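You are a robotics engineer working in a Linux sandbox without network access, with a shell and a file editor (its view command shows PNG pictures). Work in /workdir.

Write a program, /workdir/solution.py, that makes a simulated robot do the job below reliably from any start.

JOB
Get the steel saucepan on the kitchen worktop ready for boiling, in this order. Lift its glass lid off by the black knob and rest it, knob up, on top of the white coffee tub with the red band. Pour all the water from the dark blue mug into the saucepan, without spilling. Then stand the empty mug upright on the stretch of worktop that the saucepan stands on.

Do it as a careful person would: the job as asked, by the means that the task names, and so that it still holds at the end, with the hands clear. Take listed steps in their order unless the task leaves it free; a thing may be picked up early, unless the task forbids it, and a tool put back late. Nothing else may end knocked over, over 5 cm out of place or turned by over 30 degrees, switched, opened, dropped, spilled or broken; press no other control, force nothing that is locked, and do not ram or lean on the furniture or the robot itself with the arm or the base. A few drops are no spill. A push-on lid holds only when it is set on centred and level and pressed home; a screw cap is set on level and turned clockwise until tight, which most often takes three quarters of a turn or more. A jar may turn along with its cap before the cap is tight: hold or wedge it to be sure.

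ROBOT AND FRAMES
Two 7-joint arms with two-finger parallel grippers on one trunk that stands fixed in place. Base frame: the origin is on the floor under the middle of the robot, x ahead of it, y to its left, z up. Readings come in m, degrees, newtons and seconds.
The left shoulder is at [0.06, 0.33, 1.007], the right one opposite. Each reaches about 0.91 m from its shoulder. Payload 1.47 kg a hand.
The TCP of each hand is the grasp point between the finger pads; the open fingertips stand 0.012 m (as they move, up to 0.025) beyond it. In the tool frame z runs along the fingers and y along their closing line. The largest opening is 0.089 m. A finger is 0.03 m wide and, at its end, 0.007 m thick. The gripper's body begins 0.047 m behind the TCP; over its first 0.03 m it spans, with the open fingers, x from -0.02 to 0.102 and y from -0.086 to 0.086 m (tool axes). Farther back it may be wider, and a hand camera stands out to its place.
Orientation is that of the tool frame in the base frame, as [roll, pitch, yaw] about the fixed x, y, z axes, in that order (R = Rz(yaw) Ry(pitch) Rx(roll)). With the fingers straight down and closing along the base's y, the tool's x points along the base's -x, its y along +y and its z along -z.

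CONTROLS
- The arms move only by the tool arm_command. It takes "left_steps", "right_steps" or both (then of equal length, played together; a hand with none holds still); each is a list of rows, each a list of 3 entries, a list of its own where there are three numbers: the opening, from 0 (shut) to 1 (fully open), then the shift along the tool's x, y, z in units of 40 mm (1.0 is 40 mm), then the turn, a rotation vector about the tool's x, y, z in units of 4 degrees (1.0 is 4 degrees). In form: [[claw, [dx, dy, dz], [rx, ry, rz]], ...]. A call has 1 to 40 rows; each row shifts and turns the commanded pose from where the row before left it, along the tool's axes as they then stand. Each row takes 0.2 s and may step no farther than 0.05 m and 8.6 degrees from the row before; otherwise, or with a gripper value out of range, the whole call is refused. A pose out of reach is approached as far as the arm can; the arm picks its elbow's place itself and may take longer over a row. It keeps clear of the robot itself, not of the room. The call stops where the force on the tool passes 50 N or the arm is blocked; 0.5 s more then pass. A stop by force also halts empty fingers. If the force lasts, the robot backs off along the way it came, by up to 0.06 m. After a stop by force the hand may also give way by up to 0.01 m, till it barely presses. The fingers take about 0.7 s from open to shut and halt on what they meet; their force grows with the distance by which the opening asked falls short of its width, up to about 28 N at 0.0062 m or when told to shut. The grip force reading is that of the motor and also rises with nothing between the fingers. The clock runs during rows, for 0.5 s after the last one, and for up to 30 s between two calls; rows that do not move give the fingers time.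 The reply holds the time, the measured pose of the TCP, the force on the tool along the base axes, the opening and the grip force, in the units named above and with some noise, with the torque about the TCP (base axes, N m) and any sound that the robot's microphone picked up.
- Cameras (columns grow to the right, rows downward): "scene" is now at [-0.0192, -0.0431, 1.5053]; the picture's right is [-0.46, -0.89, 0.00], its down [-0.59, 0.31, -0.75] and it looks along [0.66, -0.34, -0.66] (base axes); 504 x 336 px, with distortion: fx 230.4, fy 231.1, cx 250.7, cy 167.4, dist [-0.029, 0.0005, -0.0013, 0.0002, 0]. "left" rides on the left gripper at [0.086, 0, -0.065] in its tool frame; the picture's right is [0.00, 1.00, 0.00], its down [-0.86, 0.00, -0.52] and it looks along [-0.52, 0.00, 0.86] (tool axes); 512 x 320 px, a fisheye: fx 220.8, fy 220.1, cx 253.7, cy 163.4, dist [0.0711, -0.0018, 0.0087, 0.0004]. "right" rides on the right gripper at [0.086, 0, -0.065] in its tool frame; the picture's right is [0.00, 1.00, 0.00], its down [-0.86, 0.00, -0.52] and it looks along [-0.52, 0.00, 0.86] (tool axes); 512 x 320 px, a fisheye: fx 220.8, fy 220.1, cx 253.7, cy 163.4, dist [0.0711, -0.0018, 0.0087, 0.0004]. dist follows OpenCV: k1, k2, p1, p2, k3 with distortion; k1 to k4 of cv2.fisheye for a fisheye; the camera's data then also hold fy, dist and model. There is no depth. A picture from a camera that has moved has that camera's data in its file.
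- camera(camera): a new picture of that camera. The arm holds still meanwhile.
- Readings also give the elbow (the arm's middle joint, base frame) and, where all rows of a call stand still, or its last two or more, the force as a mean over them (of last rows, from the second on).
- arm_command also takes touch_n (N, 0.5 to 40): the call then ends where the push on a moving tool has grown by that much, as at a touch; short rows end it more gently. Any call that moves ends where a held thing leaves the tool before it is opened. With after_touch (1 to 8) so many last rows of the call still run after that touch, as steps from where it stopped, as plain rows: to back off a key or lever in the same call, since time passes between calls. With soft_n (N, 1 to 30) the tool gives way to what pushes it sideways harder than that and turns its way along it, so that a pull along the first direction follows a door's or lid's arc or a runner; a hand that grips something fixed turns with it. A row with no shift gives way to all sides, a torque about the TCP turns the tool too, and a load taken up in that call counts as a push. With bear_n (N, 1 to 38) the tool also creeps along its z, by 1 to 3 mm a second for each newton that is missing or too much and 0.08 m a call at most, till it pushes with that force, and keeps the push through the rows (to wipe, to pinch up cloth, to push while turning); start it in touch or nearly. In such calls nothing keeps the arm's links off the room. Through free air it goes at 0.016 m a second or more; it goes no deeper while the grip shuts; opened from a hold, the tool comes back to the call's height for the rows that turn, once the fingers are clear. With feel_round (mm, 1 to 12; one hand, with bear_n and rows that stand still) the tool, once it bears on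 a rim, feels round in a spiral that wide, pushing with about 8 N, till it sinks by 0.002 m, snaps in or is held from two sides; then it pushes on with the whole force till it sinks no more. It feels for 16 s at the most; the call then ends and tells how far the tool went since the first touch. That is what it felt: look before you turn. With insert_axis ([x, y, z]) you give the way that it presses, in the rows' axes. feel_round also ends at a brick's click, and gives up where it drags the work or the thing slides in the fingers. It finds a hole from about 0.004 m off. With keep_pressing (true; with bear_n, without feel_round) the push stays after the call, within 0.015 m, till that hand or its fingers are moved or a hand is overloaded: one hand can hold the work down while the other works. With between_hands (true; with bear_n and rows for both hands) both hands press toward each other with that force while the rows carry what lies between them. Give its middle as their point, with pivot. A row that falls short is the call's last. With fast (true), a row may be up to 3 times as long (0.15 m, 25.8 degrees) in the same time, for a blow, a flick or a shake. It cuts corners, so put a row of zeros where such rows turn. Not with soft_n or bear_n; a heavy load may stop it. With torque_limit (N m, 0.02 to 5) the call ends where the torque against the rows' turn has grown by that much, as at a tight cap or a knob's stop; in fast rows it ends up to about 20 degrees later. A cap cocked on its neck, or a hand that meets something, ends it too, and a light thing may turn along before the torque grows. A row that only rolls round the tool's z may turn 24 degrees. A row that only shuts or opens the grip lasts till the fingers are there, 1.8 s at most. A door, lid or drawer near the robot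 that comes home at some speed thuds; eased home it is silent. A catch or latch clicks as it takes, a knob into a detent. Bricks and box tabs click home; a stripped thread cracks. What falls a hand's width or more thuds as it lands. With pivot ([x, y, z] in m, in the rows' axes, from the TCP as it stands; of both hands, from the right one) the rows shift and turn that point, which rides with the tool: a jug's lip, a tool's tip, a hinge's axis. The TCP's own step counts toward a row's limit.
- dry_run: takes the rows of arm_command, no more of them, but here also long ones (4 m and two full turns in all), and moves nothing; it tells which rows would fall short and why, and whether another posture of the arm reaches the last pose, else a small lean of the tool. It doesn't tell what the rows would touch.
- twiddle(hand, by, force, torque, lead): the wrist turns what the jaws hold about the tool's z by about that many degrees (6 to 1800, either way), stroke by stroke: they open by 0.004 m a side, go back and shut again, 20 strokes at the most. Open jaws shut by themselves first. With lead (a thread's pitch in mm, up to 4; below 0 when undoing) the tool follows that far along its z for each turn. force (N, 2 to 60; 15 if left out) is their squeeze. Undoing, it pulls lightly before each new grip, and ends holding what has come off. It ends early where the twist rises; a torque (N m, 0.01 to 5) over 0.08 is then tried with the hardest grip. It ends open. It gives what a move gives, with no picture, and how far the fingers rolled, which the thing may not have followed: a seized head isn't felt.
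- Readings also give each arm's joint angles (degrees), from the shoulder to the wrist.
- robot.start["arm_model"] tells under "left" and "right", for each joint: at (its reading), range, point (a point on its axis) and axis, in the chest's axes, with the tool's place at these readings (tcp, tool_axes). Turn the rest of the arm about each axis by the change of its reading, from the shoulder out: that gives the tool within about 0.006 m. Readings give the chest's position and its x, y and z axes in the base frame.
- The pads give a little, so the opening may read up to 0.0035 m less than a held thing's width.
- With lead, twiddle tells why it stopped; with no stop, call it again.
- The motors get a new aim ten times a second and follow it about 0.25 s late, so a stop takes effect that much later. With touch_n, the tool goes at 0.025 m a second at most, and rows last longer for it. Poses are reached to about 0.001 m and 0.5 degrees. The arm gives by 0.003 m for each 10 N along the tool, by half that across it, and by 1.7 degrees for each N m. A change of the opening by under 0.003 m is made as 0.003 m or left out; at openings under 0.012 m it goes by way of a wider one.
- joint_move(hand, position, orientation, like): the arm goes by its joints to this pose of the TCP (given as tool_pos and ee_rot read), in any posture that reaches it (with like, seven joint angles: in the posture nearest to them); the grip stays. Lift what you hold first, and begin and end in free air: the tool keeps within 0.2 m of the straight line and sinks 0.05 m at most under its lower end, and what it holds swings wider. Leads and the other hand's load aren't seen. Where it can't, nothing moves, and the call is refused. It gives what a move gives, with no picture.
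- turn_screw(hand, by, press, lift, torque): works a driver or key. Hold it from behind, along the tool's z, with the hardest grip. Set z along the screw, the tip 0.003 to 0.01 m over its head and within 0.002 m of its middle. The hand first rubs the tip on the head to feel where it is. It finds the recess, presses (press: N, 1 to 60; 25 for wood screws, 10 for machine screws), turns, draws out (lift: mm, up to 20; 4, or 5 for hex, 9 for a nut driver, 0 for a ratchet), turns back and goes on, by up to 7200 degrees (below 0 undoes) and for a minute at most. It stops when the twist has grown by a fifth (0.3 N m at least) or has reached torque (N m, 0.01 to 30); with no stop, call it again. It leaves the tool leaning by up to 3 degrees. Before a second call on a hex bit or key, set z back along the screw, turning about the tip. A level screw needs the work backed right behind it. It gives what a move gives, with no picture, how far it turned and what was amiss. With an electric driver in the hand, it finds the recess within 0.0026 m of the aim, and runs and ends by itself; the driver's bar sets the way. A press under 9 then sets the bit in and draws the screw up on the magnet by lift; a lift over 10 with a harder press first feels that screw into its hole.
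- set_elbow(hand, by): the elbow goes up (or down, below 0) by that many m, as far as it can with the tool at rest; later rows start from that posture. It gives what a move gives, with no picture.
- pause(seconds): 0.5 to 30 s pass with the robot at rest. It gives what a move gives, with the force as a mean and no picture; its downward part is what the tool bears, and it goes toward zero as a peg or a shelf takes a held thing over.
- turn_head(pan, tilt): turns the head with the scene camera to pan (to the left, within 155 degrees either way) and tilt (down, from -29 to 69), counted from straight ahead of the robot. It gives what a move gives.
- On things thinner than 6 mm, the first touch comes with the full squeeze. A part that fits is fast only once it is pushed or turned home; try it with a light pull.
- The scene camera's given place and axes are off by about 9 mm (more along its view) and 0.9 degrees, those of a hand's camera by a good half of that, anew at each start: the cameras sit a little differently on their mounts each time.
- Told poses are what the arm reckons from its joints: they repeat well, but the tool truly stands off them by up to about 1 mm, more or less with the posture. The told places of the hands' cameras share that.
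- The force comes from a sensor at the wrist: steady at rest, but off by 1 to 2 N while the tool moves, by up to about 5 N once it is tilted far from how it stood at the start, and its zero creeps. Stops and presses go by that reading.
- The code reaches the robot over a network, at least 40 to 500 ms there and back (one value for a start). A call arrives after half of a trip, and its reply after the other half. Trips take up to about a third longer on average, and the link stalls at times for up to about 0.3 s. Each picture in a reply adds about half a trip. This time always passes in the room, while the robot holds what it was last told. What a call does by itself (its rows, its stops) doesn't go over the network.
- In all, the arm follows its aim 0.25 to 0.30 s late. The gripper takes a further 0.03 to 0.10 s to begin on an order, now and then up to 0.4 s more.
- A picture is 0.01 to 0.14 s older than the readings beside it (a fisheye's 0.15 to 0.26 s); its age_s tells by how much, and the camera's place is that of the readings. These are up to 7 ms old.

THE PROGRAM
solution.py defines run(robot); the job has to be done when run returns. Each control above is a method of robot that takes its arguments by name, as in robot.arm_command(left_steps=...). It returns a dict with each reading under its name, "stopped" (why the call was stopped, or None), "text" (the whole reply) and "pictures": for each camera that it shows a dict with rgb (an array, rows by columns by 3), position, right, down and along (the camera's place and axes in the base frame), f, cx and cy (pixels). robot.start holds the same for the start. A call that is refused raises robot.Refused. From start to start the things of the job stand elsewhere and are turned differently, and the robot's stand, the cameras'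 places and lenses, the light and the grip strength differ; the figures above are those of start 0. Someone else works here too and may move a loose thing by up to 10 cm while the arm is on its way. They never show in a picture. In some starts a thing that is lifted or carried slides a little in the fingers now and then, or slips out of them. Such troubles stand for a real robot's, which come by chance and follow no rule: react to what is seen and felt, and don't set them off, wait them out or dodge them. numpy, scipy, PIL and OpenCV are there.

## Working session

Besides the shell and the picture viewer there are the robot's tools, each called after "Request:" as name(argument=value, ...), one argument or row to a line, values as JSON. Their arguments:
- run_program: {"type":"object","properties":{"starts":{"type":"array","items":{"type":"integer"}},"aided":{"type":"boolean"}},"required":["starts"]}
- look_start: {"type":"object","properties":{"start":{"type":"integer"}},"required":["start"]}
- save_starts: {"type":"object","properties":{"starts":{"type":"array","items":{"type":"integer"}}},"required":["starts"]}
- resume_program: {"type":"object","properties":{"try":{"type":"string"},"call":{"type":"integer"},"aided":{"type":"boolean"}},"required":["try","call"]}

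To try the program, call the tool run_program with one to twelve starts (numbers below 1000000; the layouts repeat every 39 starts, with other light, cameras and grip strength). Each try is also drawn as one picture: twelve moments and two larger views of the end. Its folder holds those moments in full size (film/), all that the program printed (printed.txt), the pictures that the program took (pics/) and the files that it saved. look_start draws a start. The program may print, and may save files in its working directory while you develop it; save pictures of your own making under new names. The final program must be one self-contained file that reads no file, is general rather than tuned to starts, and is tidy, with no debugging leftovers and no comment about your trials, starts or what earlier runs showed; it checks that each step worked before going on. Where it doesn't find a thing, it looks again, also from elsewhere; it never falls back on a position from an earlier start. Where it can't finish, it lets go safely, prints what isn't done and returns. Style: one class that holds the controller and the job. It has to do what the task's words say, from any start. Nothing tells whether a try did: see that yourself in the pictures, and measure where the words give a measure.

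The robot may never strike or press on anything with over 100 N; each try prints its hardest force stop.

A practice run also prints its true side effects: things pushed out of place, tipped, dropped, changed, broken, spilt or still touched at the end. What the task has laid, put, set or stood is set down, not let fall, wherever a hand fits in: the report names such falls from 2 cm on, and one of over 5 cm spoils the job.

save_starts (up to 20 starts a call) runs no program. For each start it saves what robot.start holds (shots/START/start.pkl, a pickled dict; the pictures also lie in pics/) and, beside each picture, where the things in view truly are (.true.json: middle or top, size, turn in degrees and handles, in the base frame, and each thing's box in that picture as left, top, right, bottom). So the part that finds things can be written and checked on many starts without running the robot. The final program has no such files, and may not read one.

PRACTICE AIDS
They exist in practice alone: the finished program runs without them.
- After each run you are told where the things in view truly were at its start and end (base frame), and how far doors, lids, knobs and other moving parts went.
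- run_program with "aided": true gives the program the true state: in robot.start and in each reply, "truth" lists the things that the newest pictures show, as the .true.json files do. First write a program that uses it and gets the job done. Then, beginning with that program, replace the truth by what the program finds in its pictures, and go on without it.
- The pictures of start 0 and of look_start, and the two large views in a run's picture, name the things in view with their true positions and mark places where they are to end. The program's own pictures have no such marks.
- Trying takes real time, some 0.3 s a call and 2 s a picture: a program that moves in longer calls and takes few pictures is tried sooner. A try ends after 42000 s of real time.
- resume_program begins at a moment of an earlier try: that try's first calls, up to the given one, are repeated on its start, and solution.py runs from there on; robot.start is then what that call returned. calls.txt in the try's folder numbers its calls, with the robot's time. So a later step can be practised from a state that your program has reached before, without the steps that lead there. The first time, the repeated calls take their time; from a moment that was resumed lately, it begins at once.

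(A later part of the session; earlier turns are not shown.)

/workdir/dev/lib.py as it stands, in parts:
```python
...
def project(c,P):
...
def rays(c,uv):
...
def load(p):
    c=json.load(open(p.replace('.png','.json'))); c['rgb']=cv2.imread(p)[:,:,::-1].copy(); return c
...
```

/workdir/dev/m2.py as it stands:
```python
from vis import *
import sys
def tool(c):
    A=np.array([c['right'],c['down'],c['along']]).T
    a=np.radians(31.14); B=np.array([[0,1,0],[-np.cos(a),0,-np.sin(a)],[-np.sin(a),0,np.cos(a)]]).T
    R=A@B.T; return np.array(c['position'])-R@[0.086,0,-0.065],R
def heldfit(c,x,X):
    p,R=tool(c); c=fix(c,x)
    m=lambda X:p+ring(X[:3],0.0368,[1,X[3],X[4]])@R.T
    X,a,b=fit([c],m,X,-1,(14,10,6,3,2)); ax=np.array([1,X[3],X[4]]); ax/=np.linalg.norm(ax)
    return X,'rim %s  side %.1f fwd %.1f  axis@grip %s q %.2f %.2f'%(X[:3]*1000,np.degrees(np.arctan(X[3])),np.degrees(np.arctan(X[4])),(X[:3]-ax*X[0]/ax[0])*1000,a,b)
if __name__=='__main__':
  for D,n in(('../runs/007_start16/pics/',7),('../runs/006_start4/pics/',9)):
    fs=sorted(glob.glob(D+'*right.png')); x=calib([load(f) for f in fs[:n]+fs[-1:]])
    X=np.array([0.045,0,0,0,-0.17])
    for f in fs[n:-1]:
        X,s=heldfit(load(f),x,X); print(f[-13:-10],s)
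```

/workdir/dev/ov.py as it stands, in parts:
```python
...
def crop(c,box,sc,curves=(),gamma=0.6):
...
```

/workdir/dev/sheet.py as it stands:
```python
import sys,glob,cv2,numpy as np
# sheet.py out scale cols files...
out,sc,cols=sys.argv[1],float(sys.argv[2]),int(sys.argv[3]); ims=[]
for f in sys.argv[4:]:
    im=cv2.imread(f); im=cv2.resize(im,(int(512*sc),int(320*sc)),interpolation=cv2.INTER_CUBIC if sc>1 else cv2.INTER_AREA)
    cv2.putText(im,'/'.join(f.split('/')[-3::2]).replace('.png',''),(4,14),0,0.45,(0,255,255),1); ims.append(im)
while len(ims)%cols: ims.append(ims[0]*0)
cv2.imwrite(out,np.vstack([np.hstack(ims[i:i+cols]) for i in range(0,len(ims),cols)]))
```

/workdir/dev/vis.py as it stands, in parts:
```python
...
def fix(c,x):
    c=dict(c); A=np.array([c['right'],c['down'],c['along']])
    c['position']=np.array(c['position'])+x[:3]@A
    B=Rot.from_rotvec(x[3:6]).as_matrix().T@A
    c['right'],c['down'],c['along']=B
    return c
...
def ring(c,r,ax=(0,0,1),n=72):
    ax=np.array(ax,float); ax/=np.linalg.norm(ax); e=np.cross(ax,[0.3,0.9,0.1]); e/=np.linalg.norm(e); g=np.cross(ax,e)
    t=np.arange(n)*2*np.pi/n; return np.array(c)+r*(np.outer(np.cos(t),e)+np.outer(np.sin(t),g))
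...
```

View /workdir/dev/v.png

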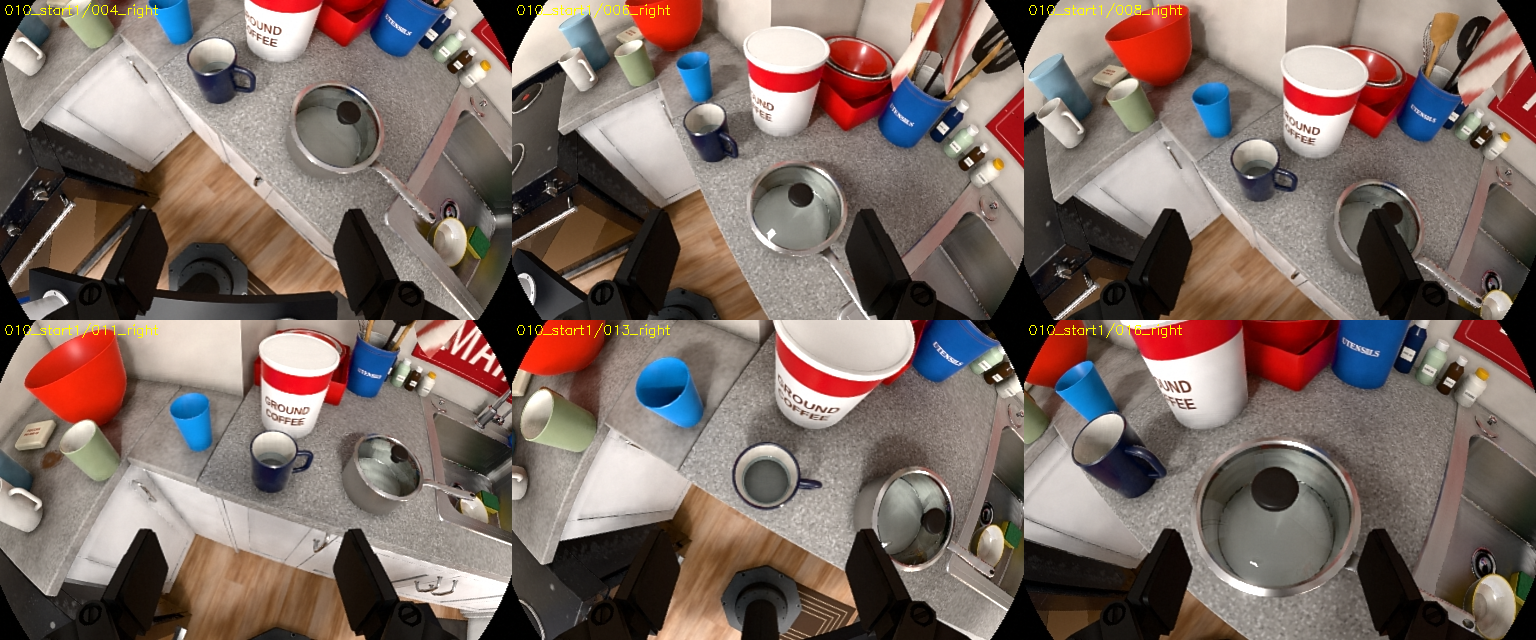

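Request:
run_program(
  starts=[2,3,6,11,17,20,22,24,27,29,31,36],
  aided=true,
)

```text
start 2: the program ran to its end; ended at 21 s after 13 calls; force stops 0; side effects: none; picture: runs/011_start2/film.png
truly, at the start (base frame, m): saucepan lid middle [0.509, -0.382, 1.008], turned -135.0 degrees; coffee tub middle [0.747, -0.275, 1.004], turned 47.0 degrees; mug middle [0.573, -0.224, 0.959], turned 146.0 degrees; saucepan middle [0.459, -0.432, 0.951], turned -135.0 degrees; left kitchen worktop top [0.715, -0.442, 0.91], turned -135.0 degrees
truly, at the end (base frame, m): saucepan lid middle [0.509, -0.382, 1.008], turned -135.0 degrees; coffee tub middle [0.747, -0.275, 1.004], turned 47.0 degrees; mug middle [0.573, -0.224, 0.959], turned 146.0 degrees; saucepan middle [0.459, -0.432, 0.951], turned -135.0 degrees; left kitchen worktop top [0.715, -0.442, 0.91], turned -135.0 degrees; lid middle [0.747, -0.275, 1.096], turned 47.0 degrees; striped dish towel middle [0.593, -0.467, 1.379], its own corners [[0.585, -0.451, 1.164], [0.586, -0.508, 1.18], [0.524, -0.45, 1.581], [0.644, -0.446, 1.492]], 14% lying open; slotted spoon middle [0.752, -0.58, 1.081], turned 150.0 degrees; wooden spatula middle [0.802, -0.559, 1.068], turned 90.0 degrees; wooden spoon middle [0.763, -0.641, 1.068], turned -136.0 degrees; utensil crock middle [0.797, -0.607, 0.99], turned -135.0 degrees; whisk middle [0.824, -0.584, 1.064], turned 71.0 degrees

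start 3: the program ran to its end; ended at 20 s after 13 calls; force stops 0; side effects: none; picture: runs/011_start3/film.png
truly, at the start (base frame, m): saucepan lid middle [0.509, -0.311, 1.008], turned -135.0 degrees; coffee tub middle [0.784, -0.212, 1.004], turned -127.0 degrees; mug middle [0.62, -0.089, 0.959], turned -43.0 degrees; saucepan middle [0.459, -0.361, 0.951], turned -135.0 degrees; left kitchen worktop top [0.715, -0.371, 0.91], turned -135.0 degrees; striped dish towel middle [0.593, -0.397, 1.379], its own corners [[0.585, -0.381, 1.164], [0.586, -0.437, 1.18], [0.524, -0.379, 1.581], [0.644, -0.375, 1.492]], 14% lying open
truly, at the end (base frame, m): saucepan lid middle [0.509, -0.311, 1.008], turned -135.0 degrees; coffee tub middle [0.784, -0.212, 1.004], turned -127.0 degrees; mug middle [0.62, -0.089, 0.959], turned -43.0 degrees; saucepan middle [0.459, -0.361, 0.951], turned -135.0 degrees; left kitchen worktop top [0.715, -0.371, 0.91], turned -135.0 degrees; lid middle [0.784, -0.212, 1.096], turned -127.0 degrees; striped dish towel middle [0.593, -0.397, 1.379], its own corners [[0.585, -0.381, 1.164], [0.586, -0.437, 1.18], [0.524, -0.379, 1.581], [0.644, -0.375, 1.492]], 14% lying open; slotted spoon middle [0.752, -0.509, 1.081], turned 150.0 degrees; wooden spatula middle [0.802, -0.489, 1.068], turned 90.0 degrees; wooden spoon middle [0.763, -0.57, 1.068], turned -136.0 degrees; utensil crock middle [0.797, -0.536, 0.99], turned -135.0 degrees; whisk middle [0.824, -0.514, 1.064], turned 71.0 degrees; plastic cup middle [0.778, -0.014, 0.965], turned -135.0 degrees

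start 6: the program ran to its end; ended at 16 s after 13 calls; force stops 0; side effects: none; picture: runs/011_start6/film.png
truly, at the start (base frame, m): saucepan lid middle [0.544, -0.347, 1.008], turned -135.0 degrees; coffee tub middle [0.788, -0.272, 1.004], turned -135.0 degrees; mug middle [0.638, -0.193, 0.959], turned 63.0 degrees; saucepan middle [0.494, -0.397, 0.951], turned -135.0 degrees; left kitchen worktop top [0.75, -0.407, 0.91], turned -135.0 degrees; striped dish towel middle [0.629, -0.432, 1.379], its own corners [[0.62, -0.416, 1.164], [0.622, -0.473, 1.18], [0.559, -0.415, 1.581], [0.679, -0.41, 1.492]], 14% lying open
truly, at the end (base frame, m): saucepan lid middle [0.544, -0.347, 1.008], turned -135.0 degrees; coffee tub middle [0.788, -0.272, 1.004], turned -135.0 degrees; mug middle [0.638, -0.193, 0.959], turned 63.0 degrees; saucepan middle [0.494, -0.397, 0.951], turned -135.0 degrees; left kitchen worktop top [0.75, -0.407, 0.91], turned -135.0 degrees; lid middle [0.788, -0.272, 1.096], turned -135.0 degrees; striped dish towel middle [0.629, -0.432, 1.379], its own corners [[0.62, -0.416, 1.164], [0.622, -0.473, 1.18], [0.559, -0.415, 1.581], [0.679, -0.41, 1.492]], 14% lying open; slotted spoon middle [0.787, -0.545, 1.081], turned 150.0 degrees; wooden spatula middle [0.837, -0.524, 1.068], turned 90.0 degrees; wooden spoon middle [0.798, -0.605, 1.068], turned -136.0 degrees; utensil crock middle [0.832, -0.572, 0.99], turned -135.0 degrees; whisk middle [0.859, -0.549, 1.064], turned 71.0 degrees; plastic cup middle [0.813, -0.049, 0.965], turned -135.0 degrees

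start 11: the program ran to its end; ended at 21 s after 13 calls; force stops 0; side effects: none; picture: runs/011_start11/film.png
truly, at the start (base frame, m): saucepan lid middle [0.58, -0.311, 1.008], turned -135.0 degrees; coffee tub middle [0.844, -0.225, 1.004], turned 42.0 degrees; mug middle [0.681, -0.157, 0.959], turned 137.0 degrees; saucepan middle [0.53, -0.361, 0.951], turned -135.0 degrees; left kitchen worktop top [0.785, -0.371, 0.91], turned -135.0 degrees
truly, at the end (base frame, m): saucepan lid middle [0.58, -0.311, 1.008], turned -135.0 degrees; coffee tub middle [0.844, -0.225, 1.004], turned 42.0 degrees; mug middle [0.681, -0.157, 0.959], turned 137.0 degrees; saucepan middle [0.53, -0.361, 0.951], turned -135.0 degrees; left kitchen worktop top [0.785, -0.371, 0.91], turned -135.0 degrees; lid middle [0.844, -0.225, 1.096], turned 42.0 degrees; striped dish towel middle [0.664, -0.397, 1.379], its own corners [[0.655, -0.381, 1.164], [0.657, -0.437, 1.18], [0.595, -0.379, 1.581], [0.714, -0.375, 1.492]], 14% lying open; slotted spoon middle [0.823, -0.509, 1.081], turned 150.0 degrees; wooden spatula middle [0.873, -0.489, 1.068], turned 90.0 degrees; wooden spoon middle [0.833, -0.57, 1.068], turned -136.0 degrees; utensil crock middle [0.868, -0.536, 0.99], turned -135.0 degrees; whisk middle [0.895, -0.514, 1.064], turned 71.0 degrees

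start 17: the program ran to its end; ended at 19 s after 13 calls; force stops 0; side effects: none; picture: runs/011_start17/film.png
truly, at the start (base frame, m): saucepan lid middle [0.651, -0.311, 1.008], turned -135.0 degrees; coffee tub middle [0.894, -0.237, 1.004], turned -135.0 degrees; mug middle [0.802, -0.098, 0.959], turned 22.0 degrees; saucepan middle [0.601, -0.361, 0.951], turned -135.0 degrees; left kitchen worktop top [0.856, -0.372, 0.91], turned -135.0 degrees
truly, at the end (base frame, m): saucepan lid middle [0.651, -0.311, 1.008], turned -135.0 degrees; coffee tub middle [0.894, -0.237, 1.004], turned -135.0 degrees; mug middle [0.802, -0.098, 0.959], turned 22.0 degrees; saucepan middle [0.601, -0.361, 0.951], turned -135.0 degrees; left kitchen worktop top [0.856, -0.372, 0.91], turned -135.0 degrees; lid middle [0.894, -0.237, 1.096], turned -135.0 degrees; striped dish towel middle [0.735, -0.397, 1.379], its own corners [[0.726, -0.381, 1.164], [0.728, -0.437, 1.18], [0.665, -0.379, 1.581], [0.785, -0.375, 1.492]], 14% lying open; slotted spoon middle [0.893, -0.509, 1.081], turned 150.0 degrees; wooden spatula middle [0.943, -0.489, 1.068], turned 90.0 degrees; wooden spoon middle [0.904, -0.57, 1.068], turned -136.0 degrees; utensil crock middle [0.938, -0.536, 0.99], turned -135.0 degrees; whisk middle [0.966, -0.514, 1.064], turned 71.0 degrees; plastic cup middle [0.919, -0.014, 0.965], turned -135.0 degrees

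start 20: the program ran to its end; ended at 17 s after 13 calls; force stops 0; side effects: none; picture: runs/011_start20/film.png
truly, at the start (base frame, m): saucepan lid middle [0.545, -0.276, 1.008], turned -135.0 degrees; coffee tub middle [0.824, -0.158, 1.004], turned -132.0 degrees; mug middle [0.681, -0.074, 0.959], turned -4.0 degrees; saucepan middle [0.495, -0.326, 0.951], turned -135.0 degrees; left kitchen worktop top [0.75, -0.336, 0.91], turned -135.0 degrees; striped dish towel middle [0.629, -0.361, 1.379], its own corners [[0.62, -0.345, 1.164], [0.622, -0.402, 1.18], [0.559, -0.344, 1.581], [0.679, -0.34, 1.492]], 14% lying open
truly, at the end (base frame, m): saucepan lid middle [0.545, -0.276, 1.008], turned -135.0 degrees; coffee tub middle [0.824, -0.158, 1.004], turned -132.0 degrees; mug middle [0.681, -0.074, 0.959], turned -4.0 degrees; saucepan middle [0.495, -0.326, 0.951], turned -135.0 degrees; left kitchen worktop top [0.75, -0.336, 0.91], turned -135.0 degrees; striped dish towel middle [0.629, -0.361, 1.379], its own corners [[0.62, -0.345, 1.164], [0.622, -0.402, 1.18], [0.559, -0.344, 1.581], [0.679, -0.34, 1.492]], 14% lying open; lid middle [0.824, -0.158, 1.096], turned -132.0 degrees; slotted spoon middle [0.787, -0.474, 1.081], turned 150.0 degrees; wooden spatula middle [0.837, -0.453, 1.068], turned 90.0 degrees; wooden spoon middle [0.798, -0.534, 1.068], turned -136.0 degrees; utensil crock middle [0.833, -0.501, 0.99], turned -135.0 degrees; whisk middle [0.86, -0.478, 1.064], turned 71.0 degrees; plastic cup middle [0.813, 0.021, 0.965], turned -135.0 degrees

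start 22: the program ran to its end; ended at 20 s after 13 calls; force stops 0; side effects: none; picture: runs/011_start22/film.png
truly, at the start (base frame, m): saucepan lid middle [0.509, -0.311, 1.008], turned -135.0 degrees; coffee tub middle [0.735, -0.259, 1.004], turned 40.0 degrees; mug middle [0.614, -0.129, 0.959], turned -24.0 degrees; saucepan middle [0.459, -0.361, 0.951], turned -135.0 degrees; left kitchen worktop top [0.715, -0.371, 0.91], turned -135.0 degrees; striped dish towel middle [0.593, -0.397, 1.379], its own corners [[0.585, -0.381, 1.164], [0.586, -0.437, 1.18], [0.524, -0.379, 1.581], [0.644, -0.375, 1.492]], 14% lying open; slotted spoon middle [0.752, -0.509, 1.081], turned 150.0 degrees; lid middle [0.735, -0.259, 1.096], turned 40.0 degrees; tap spout middle [0.442, -0.873, 1.182], turned to 0.0 degrees (shut 0.0, open 60.0); wooden spoon middle [0.763, -0.57, 1.068], turned -136.0 degrees
truly, at the end (base frame, m): saucepan lid middle [0.509, -0.311, 1.008], turned -135.0 degrees; coffee tub middle [0.735, -0.259, 1.004], turned 40.0 degrees; mug middle [0.614, -0.129, 0.959], turned -24.0 degrees; saucepan middle [0.459, -0.361, 0.951], turned -135.0 degrees; left kitchen worktop top [0.715, -0.371, 0.91], turned -135.0 degrees; lid middle [0.735, -0.259, 1.096], turned 40.0 degrees; striped dish towel middle [0.593, -0.397, 1.379], its own corners [[0.585, -0.381, 1.164], [0.586, -0.437, 1.18], [0.524, -0.379, 1.581], [0.644, -0.375, 1.492]], 14% lying open; slotted spoon middle [0.752, -0.509, 1.081], turned 150.0 degrees; wooden spatula middle [0.802, -0.489, 1.068], turned 90.0 degrees; wooden spoon middle [0.763, -0.57, 1.068], turned -136.0 degrees; utensil crock middle [0.797, -0.536, 0.99], turned -135.0 degrees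; whisk middle [0.824, -0.514, 1.064], turned 71.0 degrees
truly, parts that move: tap spout turns from 0 (shut) to 60 (open) degrees: 0 at the start, 0 to 0 on the way, 0 at the end

start 24: the program ran to its end; ended at 18 s after 13 calls; force stops 0; side effects: none; picture: runs/011_start24/film.png
truly, at the start (base frame, m): saucepan lid middle [0.509, -0.382, 1.008], turned -135.0 degrees; coffee tub middle [0.743, -0.315, 1.004], turned 122.0 degrees; mug middle [0.563, -0.229, 0.959], turned -53.0 degrees; saucepan middle [0.459, -0.432, 0.951], turned -135.0 degrees; left kitchen worktop top [0.715, -0.442, 0.91], turned -135.0 degrees
truly, at the end (base frame, m): saucepan lid middle [0.509, -0.382, 1.008], turned -135.0 degrees; coffee tub middle [0.743, -0.315, 1.004], turned 122.0 degrees; mug middle [0.563, -0.229, 0.959], turned -53.0 degrees; saucepan middle [0.459, -0.432, 0.951], turned -135.0 degrees; left kitchen worktop top [0.715, -0.442, 0.91], turned -135.0 degrees; lid middle [0.743, -0.315, 1.096], turned 122.0 degrees; striped dish towel middle [0.593, -0.467, 1.379], its own corners [[0.585, -0.451, 1.164], [0.586, -0.508, 1.18], [0.524, -0.45, 1.581], [0.644, -0.446, 1.492]], 14% lying open; slotted spoon middle [0.752, -0.58, 1.081], turned 150.0 degrees; wooden spatula middle [0.802, -0.559, 1.068], turned 90.0 degrees; wooden spoon middle [0.763, -0.641, 1.068], turned -136.0 degrees; utensil crock middle [0.797, -0.607, 0.99], turned -135.0 degrees; whisk middle [0.824, -0.584, 1.064], turned 71.0 degrees

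start 27: the program ran to its end; ended at 17 s after 13 calls; force stops 0; side effects: none; picture: runs/011_start27/film.png
truly, at the start (base frame, m): saucepan lid middle [0.509, -0.311, 1.008], turned -135.0 degrees; coffee tub middle [0.753, -0.237, 1.004], turned -135.0 degrees; mug middle [0.661, -0.067, 0.959], turned -121.0 degrees; saucepan middle [0.459, -0.361, 0.951], turned -135.0 degrees; left kitchen worktop top [0.715, -0.372, 0.91], turned -135.0 degrees; striped dish towel middle [0.593, -0.397, 1.379], its own corners [[0.585, -0.381, 1.164], [0.586, -0.437, 1.18], [0.524, -0.379, 1.581], [0.643, -0.375, 1.492]], 14% lying open; lid middle [0.753, -0.237, 1.096], turned -135.0 degrees; plastic cup middle [0.778, -0.014, 0.965], turned -135.0 degrees
truly, at the end (base frame, m): saucepan lid middle [0.509, -0.311, 1.008], turned -135.0 degrees; coffee tub middle [0.753, -0.237, 1.004], turned -135.0 degrees; mug middle [0.661, -0.067, 0.959], turned -121.0 degrees; saucepan middle [0.459, -0.361, 0.951], turned -135.0 degrees; left kitchen worktop top [0.715, -0.372, 0.91], turned -135.0 degrees; lid middle [0.753, -0.237, 1.096], turned -135.0 degrees; striped dish towel middle [0.593, -0.397, 1.379], its own corners [[0.585, -0.381, 1.164], [0.586, -0.437, 1.18], [0.524, -0.379, 1.581], [0.643, -0.375, 1.492]], 14% lying open; slotted spoon middle [0.752, -0.509, 1.081], turned 150.0 degrees; wooden spatula middle [0.802, -0.489, 1.068], turned 90.0 degrees; wooden spoon middle [0.762, -0.57, 1.068], turned -136.0 degrees; utensil crock middle [0.797, -0.536, 0.99], turned -135.0 degrees; whisk middle [0.824, -0.514, 1.064], turned 71.0 degrees; plastic cup middle [0.778, -0.014, 0.965], turned -135.0 degrees

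start 29: the program ran to its end; ended at 16 s after 13 calls; force stops 0; side effects: none; picture: runs/011_start29/film.png
truly, at the start (base frame, m): saucepan lid middle [0.545, -0.346, 1.008], turned -135.0 degrees; coffee tub middle [0.75, -0.243, 1.004], turned 138.0 degrees; mug middle [0.672, -0.128, 0.959], turned -140.0 degrees; saucepan middle [0.495, -0.396, 0.951], turned -135.0 degrees; left kitchen worktop top [0.75, -0.407, 0.91], turned -135.0 degrees; striped dish towel middle [0.629, -0.432, 1.379], its own corners [[0.62, -0.416, 1.164], [0.622, -0.473, 1.18], [0.559, -0.415, 1.581], [0.679, -0.41, 1.492]], 14% lying open
truly, at the end (base frame, m): saucepan lid middle [0.545, -0.346, 1.008], turned -135.0 degrees; coffee tub middle [0.75, -0.243, 1.004], turned 138.0 degrees; mug middle [0.672, -0.128, 0.959], turned -140.0 degrees; saucepan middle [0.495, -0.396, 0.951], turned -135.0 degrees; left kitchen worktop top [0.75, -0.407, 0.91], turned -135.0 degrees; lid middle [0.75, -0.243, 1.096], turned 138.0 degrees; striped dish towel middle [0.629, -0.432, 1.379], its own corners [[0.62, -0.416, 1.164], [0.622, -0.473, 1.18], [0.559, -0.415, 1.581], [0.679, -0.41, 1.492]], 14% lying open; slotted spoon middle [0.787, -0.545, 1.081], turned 150.0 degrees; wooden spatula middle [0.837, -0.524, 1.068], turned 90.0 degrees; wooden spoon middle [0.798, -0.605, 1.068], turned -136.0 degrees; utensil crock middle [0.833, -0.571, 0.99], turned -135.0 degrees; whisk middle [0.86, -0.549, 1.064], turned 71.0 degrees; plastic cup middle [0.813, -0.049, 0.965], turned -135.0 degrees

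start 31: the program ran to its end; ended at 19 s after 13 calls; force stops 0; side effects: none; picture: runs/011_start31/film.png
truly, at the start (base frame, m): saucepan lid middle [0.545, -0.276, 1.008], turned -135.0 degrees; coffee tub middle [0.788, -0.201, 1.004], turned -135.0 degrees; mug middle [0.692, -0.039, 0.959], turned 165.0 degrees; saucepan middle [0.495, -0.326, 0.951], turned -135.0 degrees; left kitchen worktop top [0.75, -0.336, 0.91], turned -135.0 degrees; lid middle [0.788, -0.201, 1.096], turned -135.0 degrees; striped dish towel middle [0.629, -0.361, 1.379], its own corners [[0.62, -0.345, 1.164], [0.622, -0.402, 1.18], [0.559, -0.344, 1.581], [0.679, -0.34, 1.492]], 14% lying open; plastic cup middle [0.813, 0.021, 0.965], turned -135.0 degrees
truly, at the end (base frame, m): saucepan lid middle [0.545, -0.276, 1.008], turned -135.0 degrees; coffee tub middle [0.788, -0.201, 1.004], turned -135.0 degrees; mug middle [0.692, -0.039, 0.959], turned 165.0 degrees; saucepan middle [0.495, -0.326, 0.951], turned -135.0 degrees; left kitchen worktop top [0.75, -0.336, 0.91], turned -135.0 degrees; lid middle [0.788, -0.201, 1.096], turned -135.0 degrees; striped dish towel middle [0.629, -0.361, 1.379], its own corners [[0.62, -0.345, 1.164], [0.622, -0.402, 1.18], [0.559, -0.344, 1.581], [0.679, -0.34, 1.492]], 14% lying open; slotted spoon middle [0.787, -0.474, 1.081], turned 150.0 degrees; wooden spatula middle [0.837, -0.453, 1.068], turned 90.0 degrees; wooden spoon middle [0.798, -0.534, 1.068], turned -136.0 degrees; utensil crock middle [0.833, -0.501, 0.99], turned -135.0 degrees; whisk middle [0.86, -0.478, 1.064], turned 71.0 degrees; plastic cup middle [0.813, 0.021, 0.965], turned -135.0 degrees

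start 36: the program ran to its end; ended at 20 s after 13 calls; force stops 0; side effects: none; picture: runs/011_start36/film.png
truly, at the start (base frame, m): saucepan lid middle [0.509, -0.311, 1.008], turned -135.0 degrees; coffee tub middle [0.788, -0.217, 1.004], turned 137.0 degrees; mug middle [0.675, -0.106, 0.959], turned 128.0 degrees; saucepan middle [0.459, -0.361, 0.951], turned -135.0 degrees; left kitchen worktop top [0.715, -0.372, 0.91], turned -135.0 degrees; striped dish towel middle [0.593, -0.397, 1.379], its own corners [[0.585, -0.381, 1.164], [0.586, -0.437, 1.18], [0.524, -0.379, 1.581], [0.643, -0.375, 1.492]], 14% lying open
truly, at the end (base frame, m): saucepan lid middle [0.509, -0.311, 1.008], turned -135.0 degrees; coffee tub middle [0.788, -0.217, 1.004], turned 137.0 degrees; mug middle [0.675, -0.106, 0.959], turned 128.0 degrees; saucepan middle [0.459, -0.361, 0.951], turned -135.0 degrees; left kitchen worktop top [0.715, -0.372, 0.91], turned -135.0 degrees; lid middle [0.788, -0.217, 1.096], turned 137.0 degrees; striped dish towel middle [0.593, -0.397, 1.379], its own corners [[0.585, -0.381, 1.164], [0.586, -0.437, 1.18], [0.524, -0.379, 1.581], [0.643, -0.375, 1.492]], 14% lying open; slotted spoon middle [0.752, -0.509, 1.081], turned 150.0 degrees; wooden spatula middle [0.802, -0.489, 1.068], turned 90.0 degrees; wooden spoon middle [0.762, -0.57, 1.068], turned -136.0 degrees; utensil crock middle [0.797, -0.536, 0.99], turned -135.0 degrees; whisk middle [0.824, -0.514, 1.064], turned 71.0 degrees; plastic cup middle [0.778, -0.014, 0.965], turned -135.0 degrees
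```

```bash
cd /workdir; python dev/sheet.py dev/v.png 0.75 4 $(for d in runs/011_start*; do ls $d/pics/*right.png | tail -4 | head -1; done) $(for d in runs/011_start{11,17,27,31}; do ls $d/pics/*right.png | tail -2 | head -1; done)
```

```text
(no output)
```

View /workdir/dev/v.png

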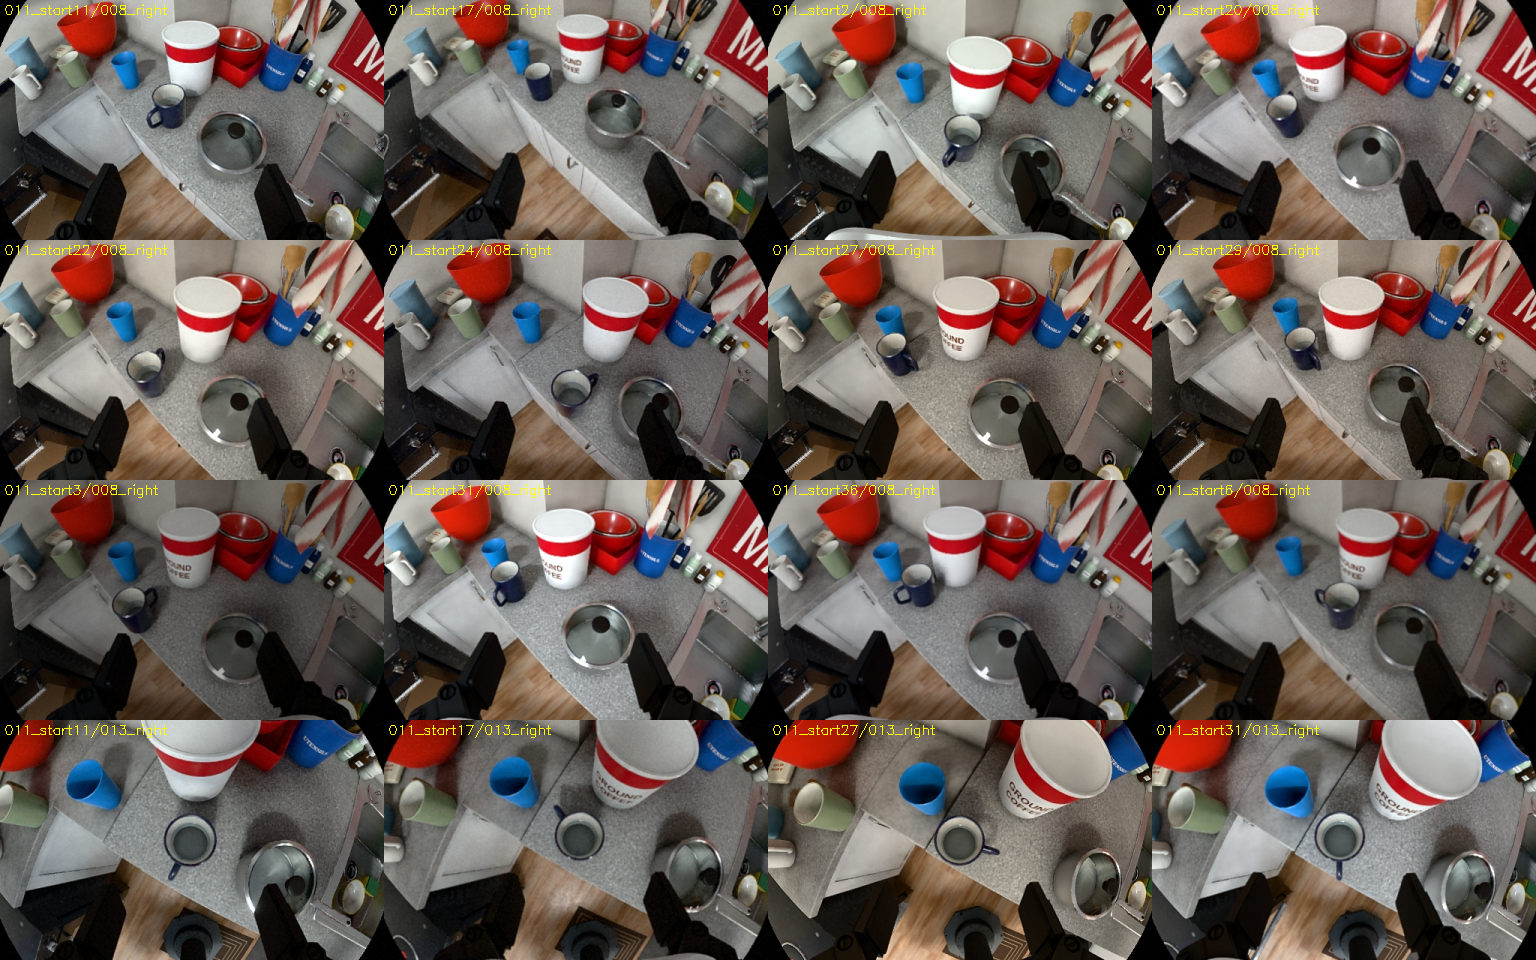

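```bash
cd /workdir/dev; cat > g1.py <<'EOF'
from vis import *
from m2 import tool
import sys
def data(d):
    D=pickle.load(open(d+'/data.pkl','rb')); T={}
    for r in D:
        for t in r['truth']:
            if t['name']=='mug' and abs(t['size'][2]-.098)>.002: continue
            T[t['name']]=t
    m=T['mug']; hy=np.radians(m['yaw']); mug=np.array(m['centre'][:2])-0.0195*np.array([np.cos(hy),np.sin(hy)])
    return D,dict(pan=np.array(T['saucepan lid']['centre'][:2]),mug=mug,yaw=m['yaw'],tub=np.array(T['coffee tub']['centre'][:2]))
if __name__=='__main__':
  out={}
  for d in sorted(glob.glob('../runs/01[01]_start*')):
    D,T=data(d); C=[r['pictures']['right'] for r in D]
    sift=cv2.SIFT_create(2500,contrastThreshold=0.01); F=[]; M=[]; bf=cv2.BFMatcher()
    for c in C:
        g=cv2.cvtColor(c['rgb'],cv2.COLOR_RGB2GRAY); k,de=sift.detectAndCompute(g,None); F.append((np.array([q.pt for q in k])-0.25,de))
    for i in range(len(C)):
        for j in range(i):
            m=[a for a,b in bf.knnMatch(F[i][1],F[j][1],k=2) if a.distance<0.75*b.distance]
            if len(m)<5: continue
            a,b=F[i][0][[a.queryIdx for a in m]],F[j][0][[a.trainIdx for a in m]]; ok=np.linalg.norm(a-b,axis=1)>3
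            if ok.any(): M.append((i,j,a[ok],b[ok]))
    def res(x):
        E=[fix(c,x) for c in C]; o=[]
        for i,j,a,b in M:
            ra,rb=rays(E[i],a),rays(E[j],b); t=E[i]['position']-E[j]['position']; t/=np.linalg.norm(t)
            na,nb=np.cross(t,ra),np.cross(t,rb); o.append(220*np.sum(na*rb,1)/np.sqrt(np.sum(na**2,1)+np.sum(nb**2,1)))
        return np.concatenate(o)
    x=np.zeros(6)
    for fs in(3,1,0.5): x=least_squares(res,x,loss='cauchy',f_scale=fs,x_scale=0.01).x
    x0=x.copy()
    G=[cv2.GaussianBlur(c['rgb'].astype(np.float32).mean(2),(0,0),0.6) for c in C]
    rim=ring(np.r_[T['mug'],1.008],0.0368)
    for w in(3,2,1.5):
        O=[]
        for c,g in zip(C,G):
            uv=project(fix(c,x),rim); t=np.roll(uv,-1,0)-np.roll(uv,1,0); n=np.column_stack([t[:,1],-t[:,0]]); n/=np.linalg.norm(n,axis=1)[:,None]; n*=np.sign(np.sum(n*(uv-uv.mean(0))))
            s=np.arange(-w-.5,w+.51,0.25); P=uv[:,None]+n[:,None]*s[None,:,None]
            v=map_coordinates(g,[P[...,1],P[...,0]],order=1,cval=np.nan); dd=np.nan_to_num(v[:,:-4]-v[:,4:]); O.append((uv+n*s[dd.argmax(1)+2][:,None],n,dd.max(1)>3))
        f2=lambda x:np.concatenate([(np.sum((project(fix(c,x),rim)-q)*n,1)-x[6])[ok] for c,(q,n,ok) in zip(C,O)])
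        x=least_squares(lambda x:np.r_[res(x),f2(x)],np.r_[x[:6],0],loss='cauchy',f_scale=.4,x_scale=.01).x
    print(d[-7:],x0[:3]*1000,x[:3]*1000,np.degrees(x[3:6]).round(2),x[6].round(2),np.median(abs(f2(x))).round(2),(abs(res(x))<1).sum(),D[0]['last']['right_gripper_width']); out[d]=x[:6]
  pickle.dump(out,open('refcal.pkl','wb'))
EOF
python g1.py
```

```text
_start1 [2.3686 2.0618 4.7342] [-0.2067  2.4038  3.8177] [0.25 0.42 0.02] -0.41 0.35 1308 0.0888
start11 [ 2.1921 -2.8288 11.8285] [ 3.6684 -4.3425 11.6582] [-0.11 -0.32 -0.07] -0.24 0.25 709 0.0888
start17 [-8.1079  2.4995 -3.88  ] [-3.456   2.7368 -1.9167] [-0.41 -0.52 -0.07] -0.36 0.36 632 0.0888
_start2 [ 6.8839  1.4886 -6.1589] [ 4.9031  2.4838 -5.8618] [ 0.14 -0.34 -0.02] -0.38 0.35 1174 0.0888
start20 [ 1.599  -0.6305 -2.1188] [ 5.8048 -1.8408 -1.8838] [ 0.31 -0.76  0.57] -0.44 0.44 928 0.0888
start22 [ 0.215  -1.4629 -1.4606] [ 3.4758 -1.4596 -1.3227] [-0.59 -0.42 -0.5 ] -0.33 0.31 1143 0.0888
start24 [-0.4515 -2.006   2.585 ] [-1.7833 -1.0814  2.9693] [-0.08  0.03 -0.47] -0.31 0.24 637 0.0888
start27 [ 0.4598 -3.1775  1.0014] [-1.1357 -4.1112 -0.1611] [ 0.29 -0.09 -0.34] -0.32 0.44 976 0.0888
start29 [ 0.844  -3.8388 -6.5436] [ 3.0926 -2.6309 -7.8069] [ 0.07 -0.08  0.1 ] -0.5 0.26 662 0.0888
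_start3 [-2.9736 -0.176   0.9074] [-4.4075  4.2388 -0.0048] [-0.39 -0.14  0.47] -0.36 0.37 1068 0.0888
start31 [5.3609 3.1473 2.1318] [4.265  2.6273 2.0594] [0.13 0.5  0.04] -0.23 0.27 1256 0.0888
start36 [ 3.8529  3.3128 -1.304 ] [ 5.8793  1.9244 -0.5979] [-0.63  0.02  0.14] -0.44 0.31 1575 0.0888
_start6 [-2.4259 -1.1191  9.562 ] [-2.2614 -0.8462  8.901 ] [ 0.4  -0.57  0.49] -0.45 0.29 1163 0.0889
```

```bash
cd /workdir/dev; cat > g2.py <<'EOF'
from g1 import *
ref=pickle.load(open('refcal.pkl','rb'))
def toolcam(c):
    p,R=tool(c); c=dict(c); c['position']=R.T@(np.array(c['position'])-p)
    for k in('right','down','along'): c[k]=R.T@c[k]
    return c
def outline(w=0.0444):
    P=[]
    for s in(-1,1):
        y=s*w
        for a,b,n in [([.015,y,.0115],[.015,y+s*.007,.0115],4),([.015,y,.0115],[-.015,y,.0115],10),([-.015,y,.0115],[-.015,y,-.026],10),([.015,y+s*.007,.0115],[.015,y+s*.007,-.026],10)]: P.append(np.linspace(a,b,n))
    return np.vstack(P)
if __name__=='__main__':
  ims=[]
  for d in ['../runs/011_start2','../runs/011_start11','../runs/011_start6','../runs/011_start17']:
    D,T=data(d); C=[r['pictures']['right'] for r in D[:4]]
    c=fix(toolcam(C[0]),ref[d]); c['rgb']=np.mean([c['rgb'] for c in C],0).astype(np.uint8)
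    ims.append(crop(c,(100,180,420,320),2,[outline()],0.5)); c['rgb']=np.max([c['rgb'] for c in C],0).astype(np.uint8);ims.append(crop(c,(100,180,420,320),2,[outline()],0.5))
  cv2.imwrite('v.png',np.vstack([np.hstack(ims[i:i+2]) for i in(0,2,4,6)]))
EOF
python g2.py
```

```text
(no output)
```

View /workdir/dev/v.png

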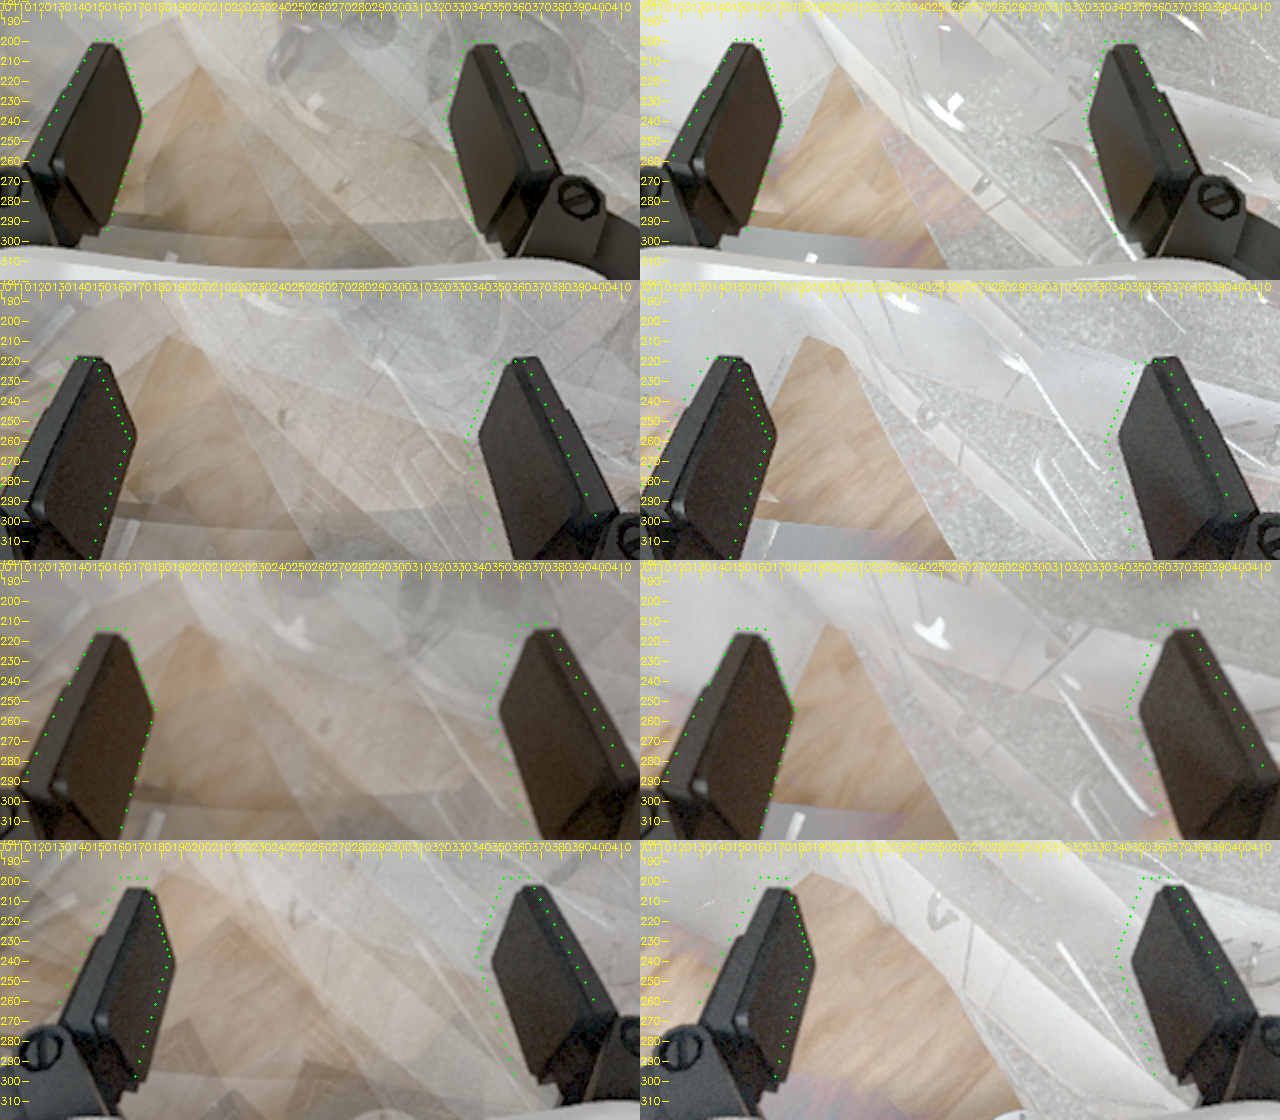

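```bash
cd /workdir/dev; cat > g3.py <<'EOF'
from g2 import *
def outline(q,w=0.0444):
    xh,zt,t1,t2,zt2,xl=q; P=[];T=[]
    for s in(-1,1):
        y=s*w
        E=[([xh,y+s*.002,zt],[xh,y+s*(t1-.002),zt],4),([.011,y,zt2],[-.011,y,zt2],10),([-xl,y,.007],[-xl,y,-.016],10),([xh,y+s*t1,.008],[xh,y+s*t1,0.0],5),([xh,y+s*t2,-.007],[xh,y+s*t2,-.017],5)]
        for a,b,n in E: P.append(np.linspace(a,b,n)); T.append(np.tile(np.subtract(b,a)/np.linalg.norm(np.subtract(b,a)),(n,1)))
    return np.vstack(P),np.vstack(T)
def normals(c,P,T):
    uv=project(c,P); t=project(c,P+1e-4*T)-uv; n=np.column_stack([t[:,1],-t[:,0]]); n/=np.linalg.norm(n,axis=1)[:,None]
    mid=project(c,np.column_stack([0*P[:,0]+.003,np.sign(P[:,1])*0.046,0*P[:,0]-.004]))
    return uv,n*np.sign(np.sum(n*(uv-mid),1))[:,None]
def edges(g,uv,n,w):
    s=np.arange(-w-.5,w+.51,0.125); P=uv[:,None]+n[:,None]*s[None,:,None]
    v=map_coordinates(g,[P[...,1],P[...,0]],order=3,mode='nearest'); d=v[:,8:]-v[:,:-8]
    return uv+n*s[d.argmax(1)+4][:,None]
q=np.array([.015,.011,.007,.009,.0115,.015]); S=[]
for d in ref:
    D,T=data(d); C=[r['pictures']['right'] for r in D]
    S.append([toolcam(C[0]),cv2.GaussianBlur(np.mean([c['rgb'].mean(2) for c in C[:4]],0),(0,0),.6),ref[d].copy(),C,T])
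for w in(7,4,2,2,2):
    E=[]
    for c,g,x,_,_ in S:
        uv,n=normals(fix(c,x),*outline(q)); E.append((edges(g,uv,n,w),n))
    def res(z):
        P=outline(z[:6])[0]; o=[(z[:6]-[.015,.011,.007,.009,.0115,.015])*300]
        for i,(s,(e,n)) in enumerate(zip(S,E)): o.append(np.sum((project(fix(s[0],np.r_[z[6+3*i:9+3*i],s[2][3:]]),P)-e)*n,1))
        return np.concatenate(o)
    r=least_squares(res,np.r_[q,np.concatenate([s[2][:3] for s in S])],loss='cauchy',f_scale=w/5,x_scale=.001); q=r.x[:6]
    for i,s in enumerate(S): s[2][:3]=r.x[6+3*i:9+3*i]
print(q*1000,np.median(abs(r.fun))); print(r.fun[6:].reshape(len(S),-1).mean(0).round(1))
print('diff',np.array([s[2][:3]-ref[d][:3] for s,d in zip(S,ref)]).T*1000)
def errs(C,T,x):
    o=[]
    for i in(2,3,4):
        X,a,b=fit([fix(C[i],x)],lambda X:ring(np.r_[X,1.008],.0366),T['mug'].copy(),-1,(5,3,2)); o+=list((X-T['mug'])*1000)
    X,a,b=fit([fix(C[4],x)],lambda X:ring(X,.0366),np.r_[T['mug'],1.008],-1,(5,3,2))
    return np.r_[o,(X[2]-1.008)*1000]
A=[];B=[]
for (c,g,x,C,T),(e,n) in zip(S,E):
    P=outline(q)[0]
    y=least_squares(lambda y:np.r_[np.sum((project(fix(c,y),P)-e)*n,1)/.5,y[:3]/.005,y[3:]/.006],np.r_[x[:3],0,0,0],x_scale=.001).x
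    A.append(errs(C,T,x)); B.append(errs(C,T,y)); print(np.degrees(x[3:]).round(2),np.degrees(y[3:]).round(2),A[-1].round(1),B[-1].round(1))
print(np.mean(A,0).round(1),np.std(A,0).round(1)); print(np.mean(B,0).round(1),np.std(B,0).round(1))
EOF
python g3.py
```

```text
[14.0722 11.8346  8.4936  9.4846 10.6637 14.0844] 0.12875156861072562
[ 0.6  0.  -0.   0.   0.   0.1  0.   0.  -0.   0.   0.1  0.1  0.1  0.1  0.1  0.1 -0.   0.  -0.  -0.1 -0.  -0.1 -0.1 -0.1 -0.  -0.   0.   0.   0.   0.2  0.2
  0.2  0.2  0.2  0.3 -0.2 -0.2 -0.2 -0.1 -0.1 -0.  -0.  -0.  -0.1 -0.1 -0.1 -0.1  0.  -0.  -0.   0.   0.   0.   0.   0.   0.1  0.   0.   0.   0.   0.  -0.
 -0.   0.2  0.2  0.1  0.1 -0. ]
diff [[ 1.3427 -2.8933 -3.037  -0.0586 -1.9838 -0.7687  0.0009  1.1251 -3.4061  0.2927  0.7617 -2.2391 -1.1014]
 [-1.6491  1.2041 -1.2675 -0.099  -1.2085 -0.7775 -2.335   1.0403  0.6313 -2.8329  0.1244  0.4132 -0.0734]
 [ 1.2864 -1.2264  1.502   0.6667  1.0559  1.0119  0.7556  1.295   2.9783  0.1971  0.585   1.6924  2.0252]]
[0.25 0.42 0.02] [-0.23  0.26  0.12] [ 1.9 -0.9  2.4 -1.7  1.1 -2.2  4.3] [-0.9 -0.4 -0.6  0.8 -0.  -1.4  3.5]
[-0.11 -0.32 -0.07] [-0.18 -0.19 -0.09] [-0.2  3.7 -0.5  3.5 -0.6  3.   3.6] [-0.9  2.9 -1.3  3.3 -0.8  2.8  3.5]
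[-0.41 -0.52 -0.07] [-0.25 -0.84  0.17] [1.8 3.1 0.9 3.1 1.8 2.6 4. ] [4.6 4.8 3.4 3.3 2.5 3.1 4.3]
[ 0.14 -0.34 -0.02] [ 0.08  0.2  -0.16] [ 0.3 -0.6  0.5 -0.7  0.3  0.3  4. ] [ 0.1 -2.7 -0.3 -3.1 -0.3 -0.9  4. ]
[ 0.31 -0.76  0.57] [0.27 0.09 0.29] [3.8 0.7 1.4 1.4 1.6 2.  3.4] [ 1.9 -4.3 -1.3 -1.5  1.   0.2  3.3]
[-0.59 -0.42 -0.5 ] [-0.04 -0.1  -0.38] [0.7 0.4 1.2 0.6 1.  0.8 4. ] [ 4.3 -0.5  3.8 -2.1  2.2 -0.5  4.7]
[-0.08  0.03 -0.47] [ 0.02 -0.17 -0.3 ] [ 3.4 -0.6  2.4 -1.2  2.4 -0.3  4.1] [ 3.9  0.1  3.  -0.8  2.7 -0.2  4.2]
[ 0.29 -0.09 -0.34] [ 0.21 -0.1  -0.34] [-0.9  0.4 -1.8  0.9 -1.3 -1.1  2.7] [-1.5  0.3 -2.3  1.1 -1.5 -1.   2.6]
[ 0.07 -0.08  0.1 ] [0.29 0.06 0.36] [-1.1  3.3 -0.1  2.1  0.4  3.7  2.9] [1.6 2.6 1.3 0.2 0.9 2.9 3.2]
[-0.39 -0.14  0.47] [-0.35 -0.29  0.44] [ 3.3 -0.3  4.6 -1.1  2.7 -1.   4.6] [ 3.5  0.6  5.3 -0.7  2.9 -0.7  4.8]
[0.13 0.5  0.04] [-0.29  0.68 -0.09] [-0.4 -1.2  0.   1.9 -0.6 -0.9  4.8] [-4.4 -3.3 -4.   1.8 -1.8 -0.9  4.1]
[-0.63  0.02  0.14] [-0.45  0.33  0.18] [ 0.4  1.6 -0.4  2.  -0.2  2.6  3.8] [1.9 0.1 0.4 0.2 0.1 1.7 4.2]
[ 0.4  -0.57  0.49] [-0.23 -0.56  0.35] [0.1 0.7 0.5 1.1 0.8 1.3 4. ] [-3.7  0.8 -2.9  3.6 -0.9  1.7  3.4]
[1.  0.8 0.8 0.9 0.7 0.8 3.9] [1.6 1.6 1.6 1.6 1.2 1.8 0.6]
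[0.8 0.1 0.3 0.5 0.5 0.5 3.8] [2.9 2.4 2.7 2.  1.6 1.6 0.6]
```

```bash
cd /workdir; python dev/sheet.py dev/v.png 0.75 4 $(ls runs/007_start16/pics/*right.png | sed -n '2,11p;16,18p') $(ls runs/007_start4/pics/*right.png | sed -n '2,4p')
```

```text
(no output)
```

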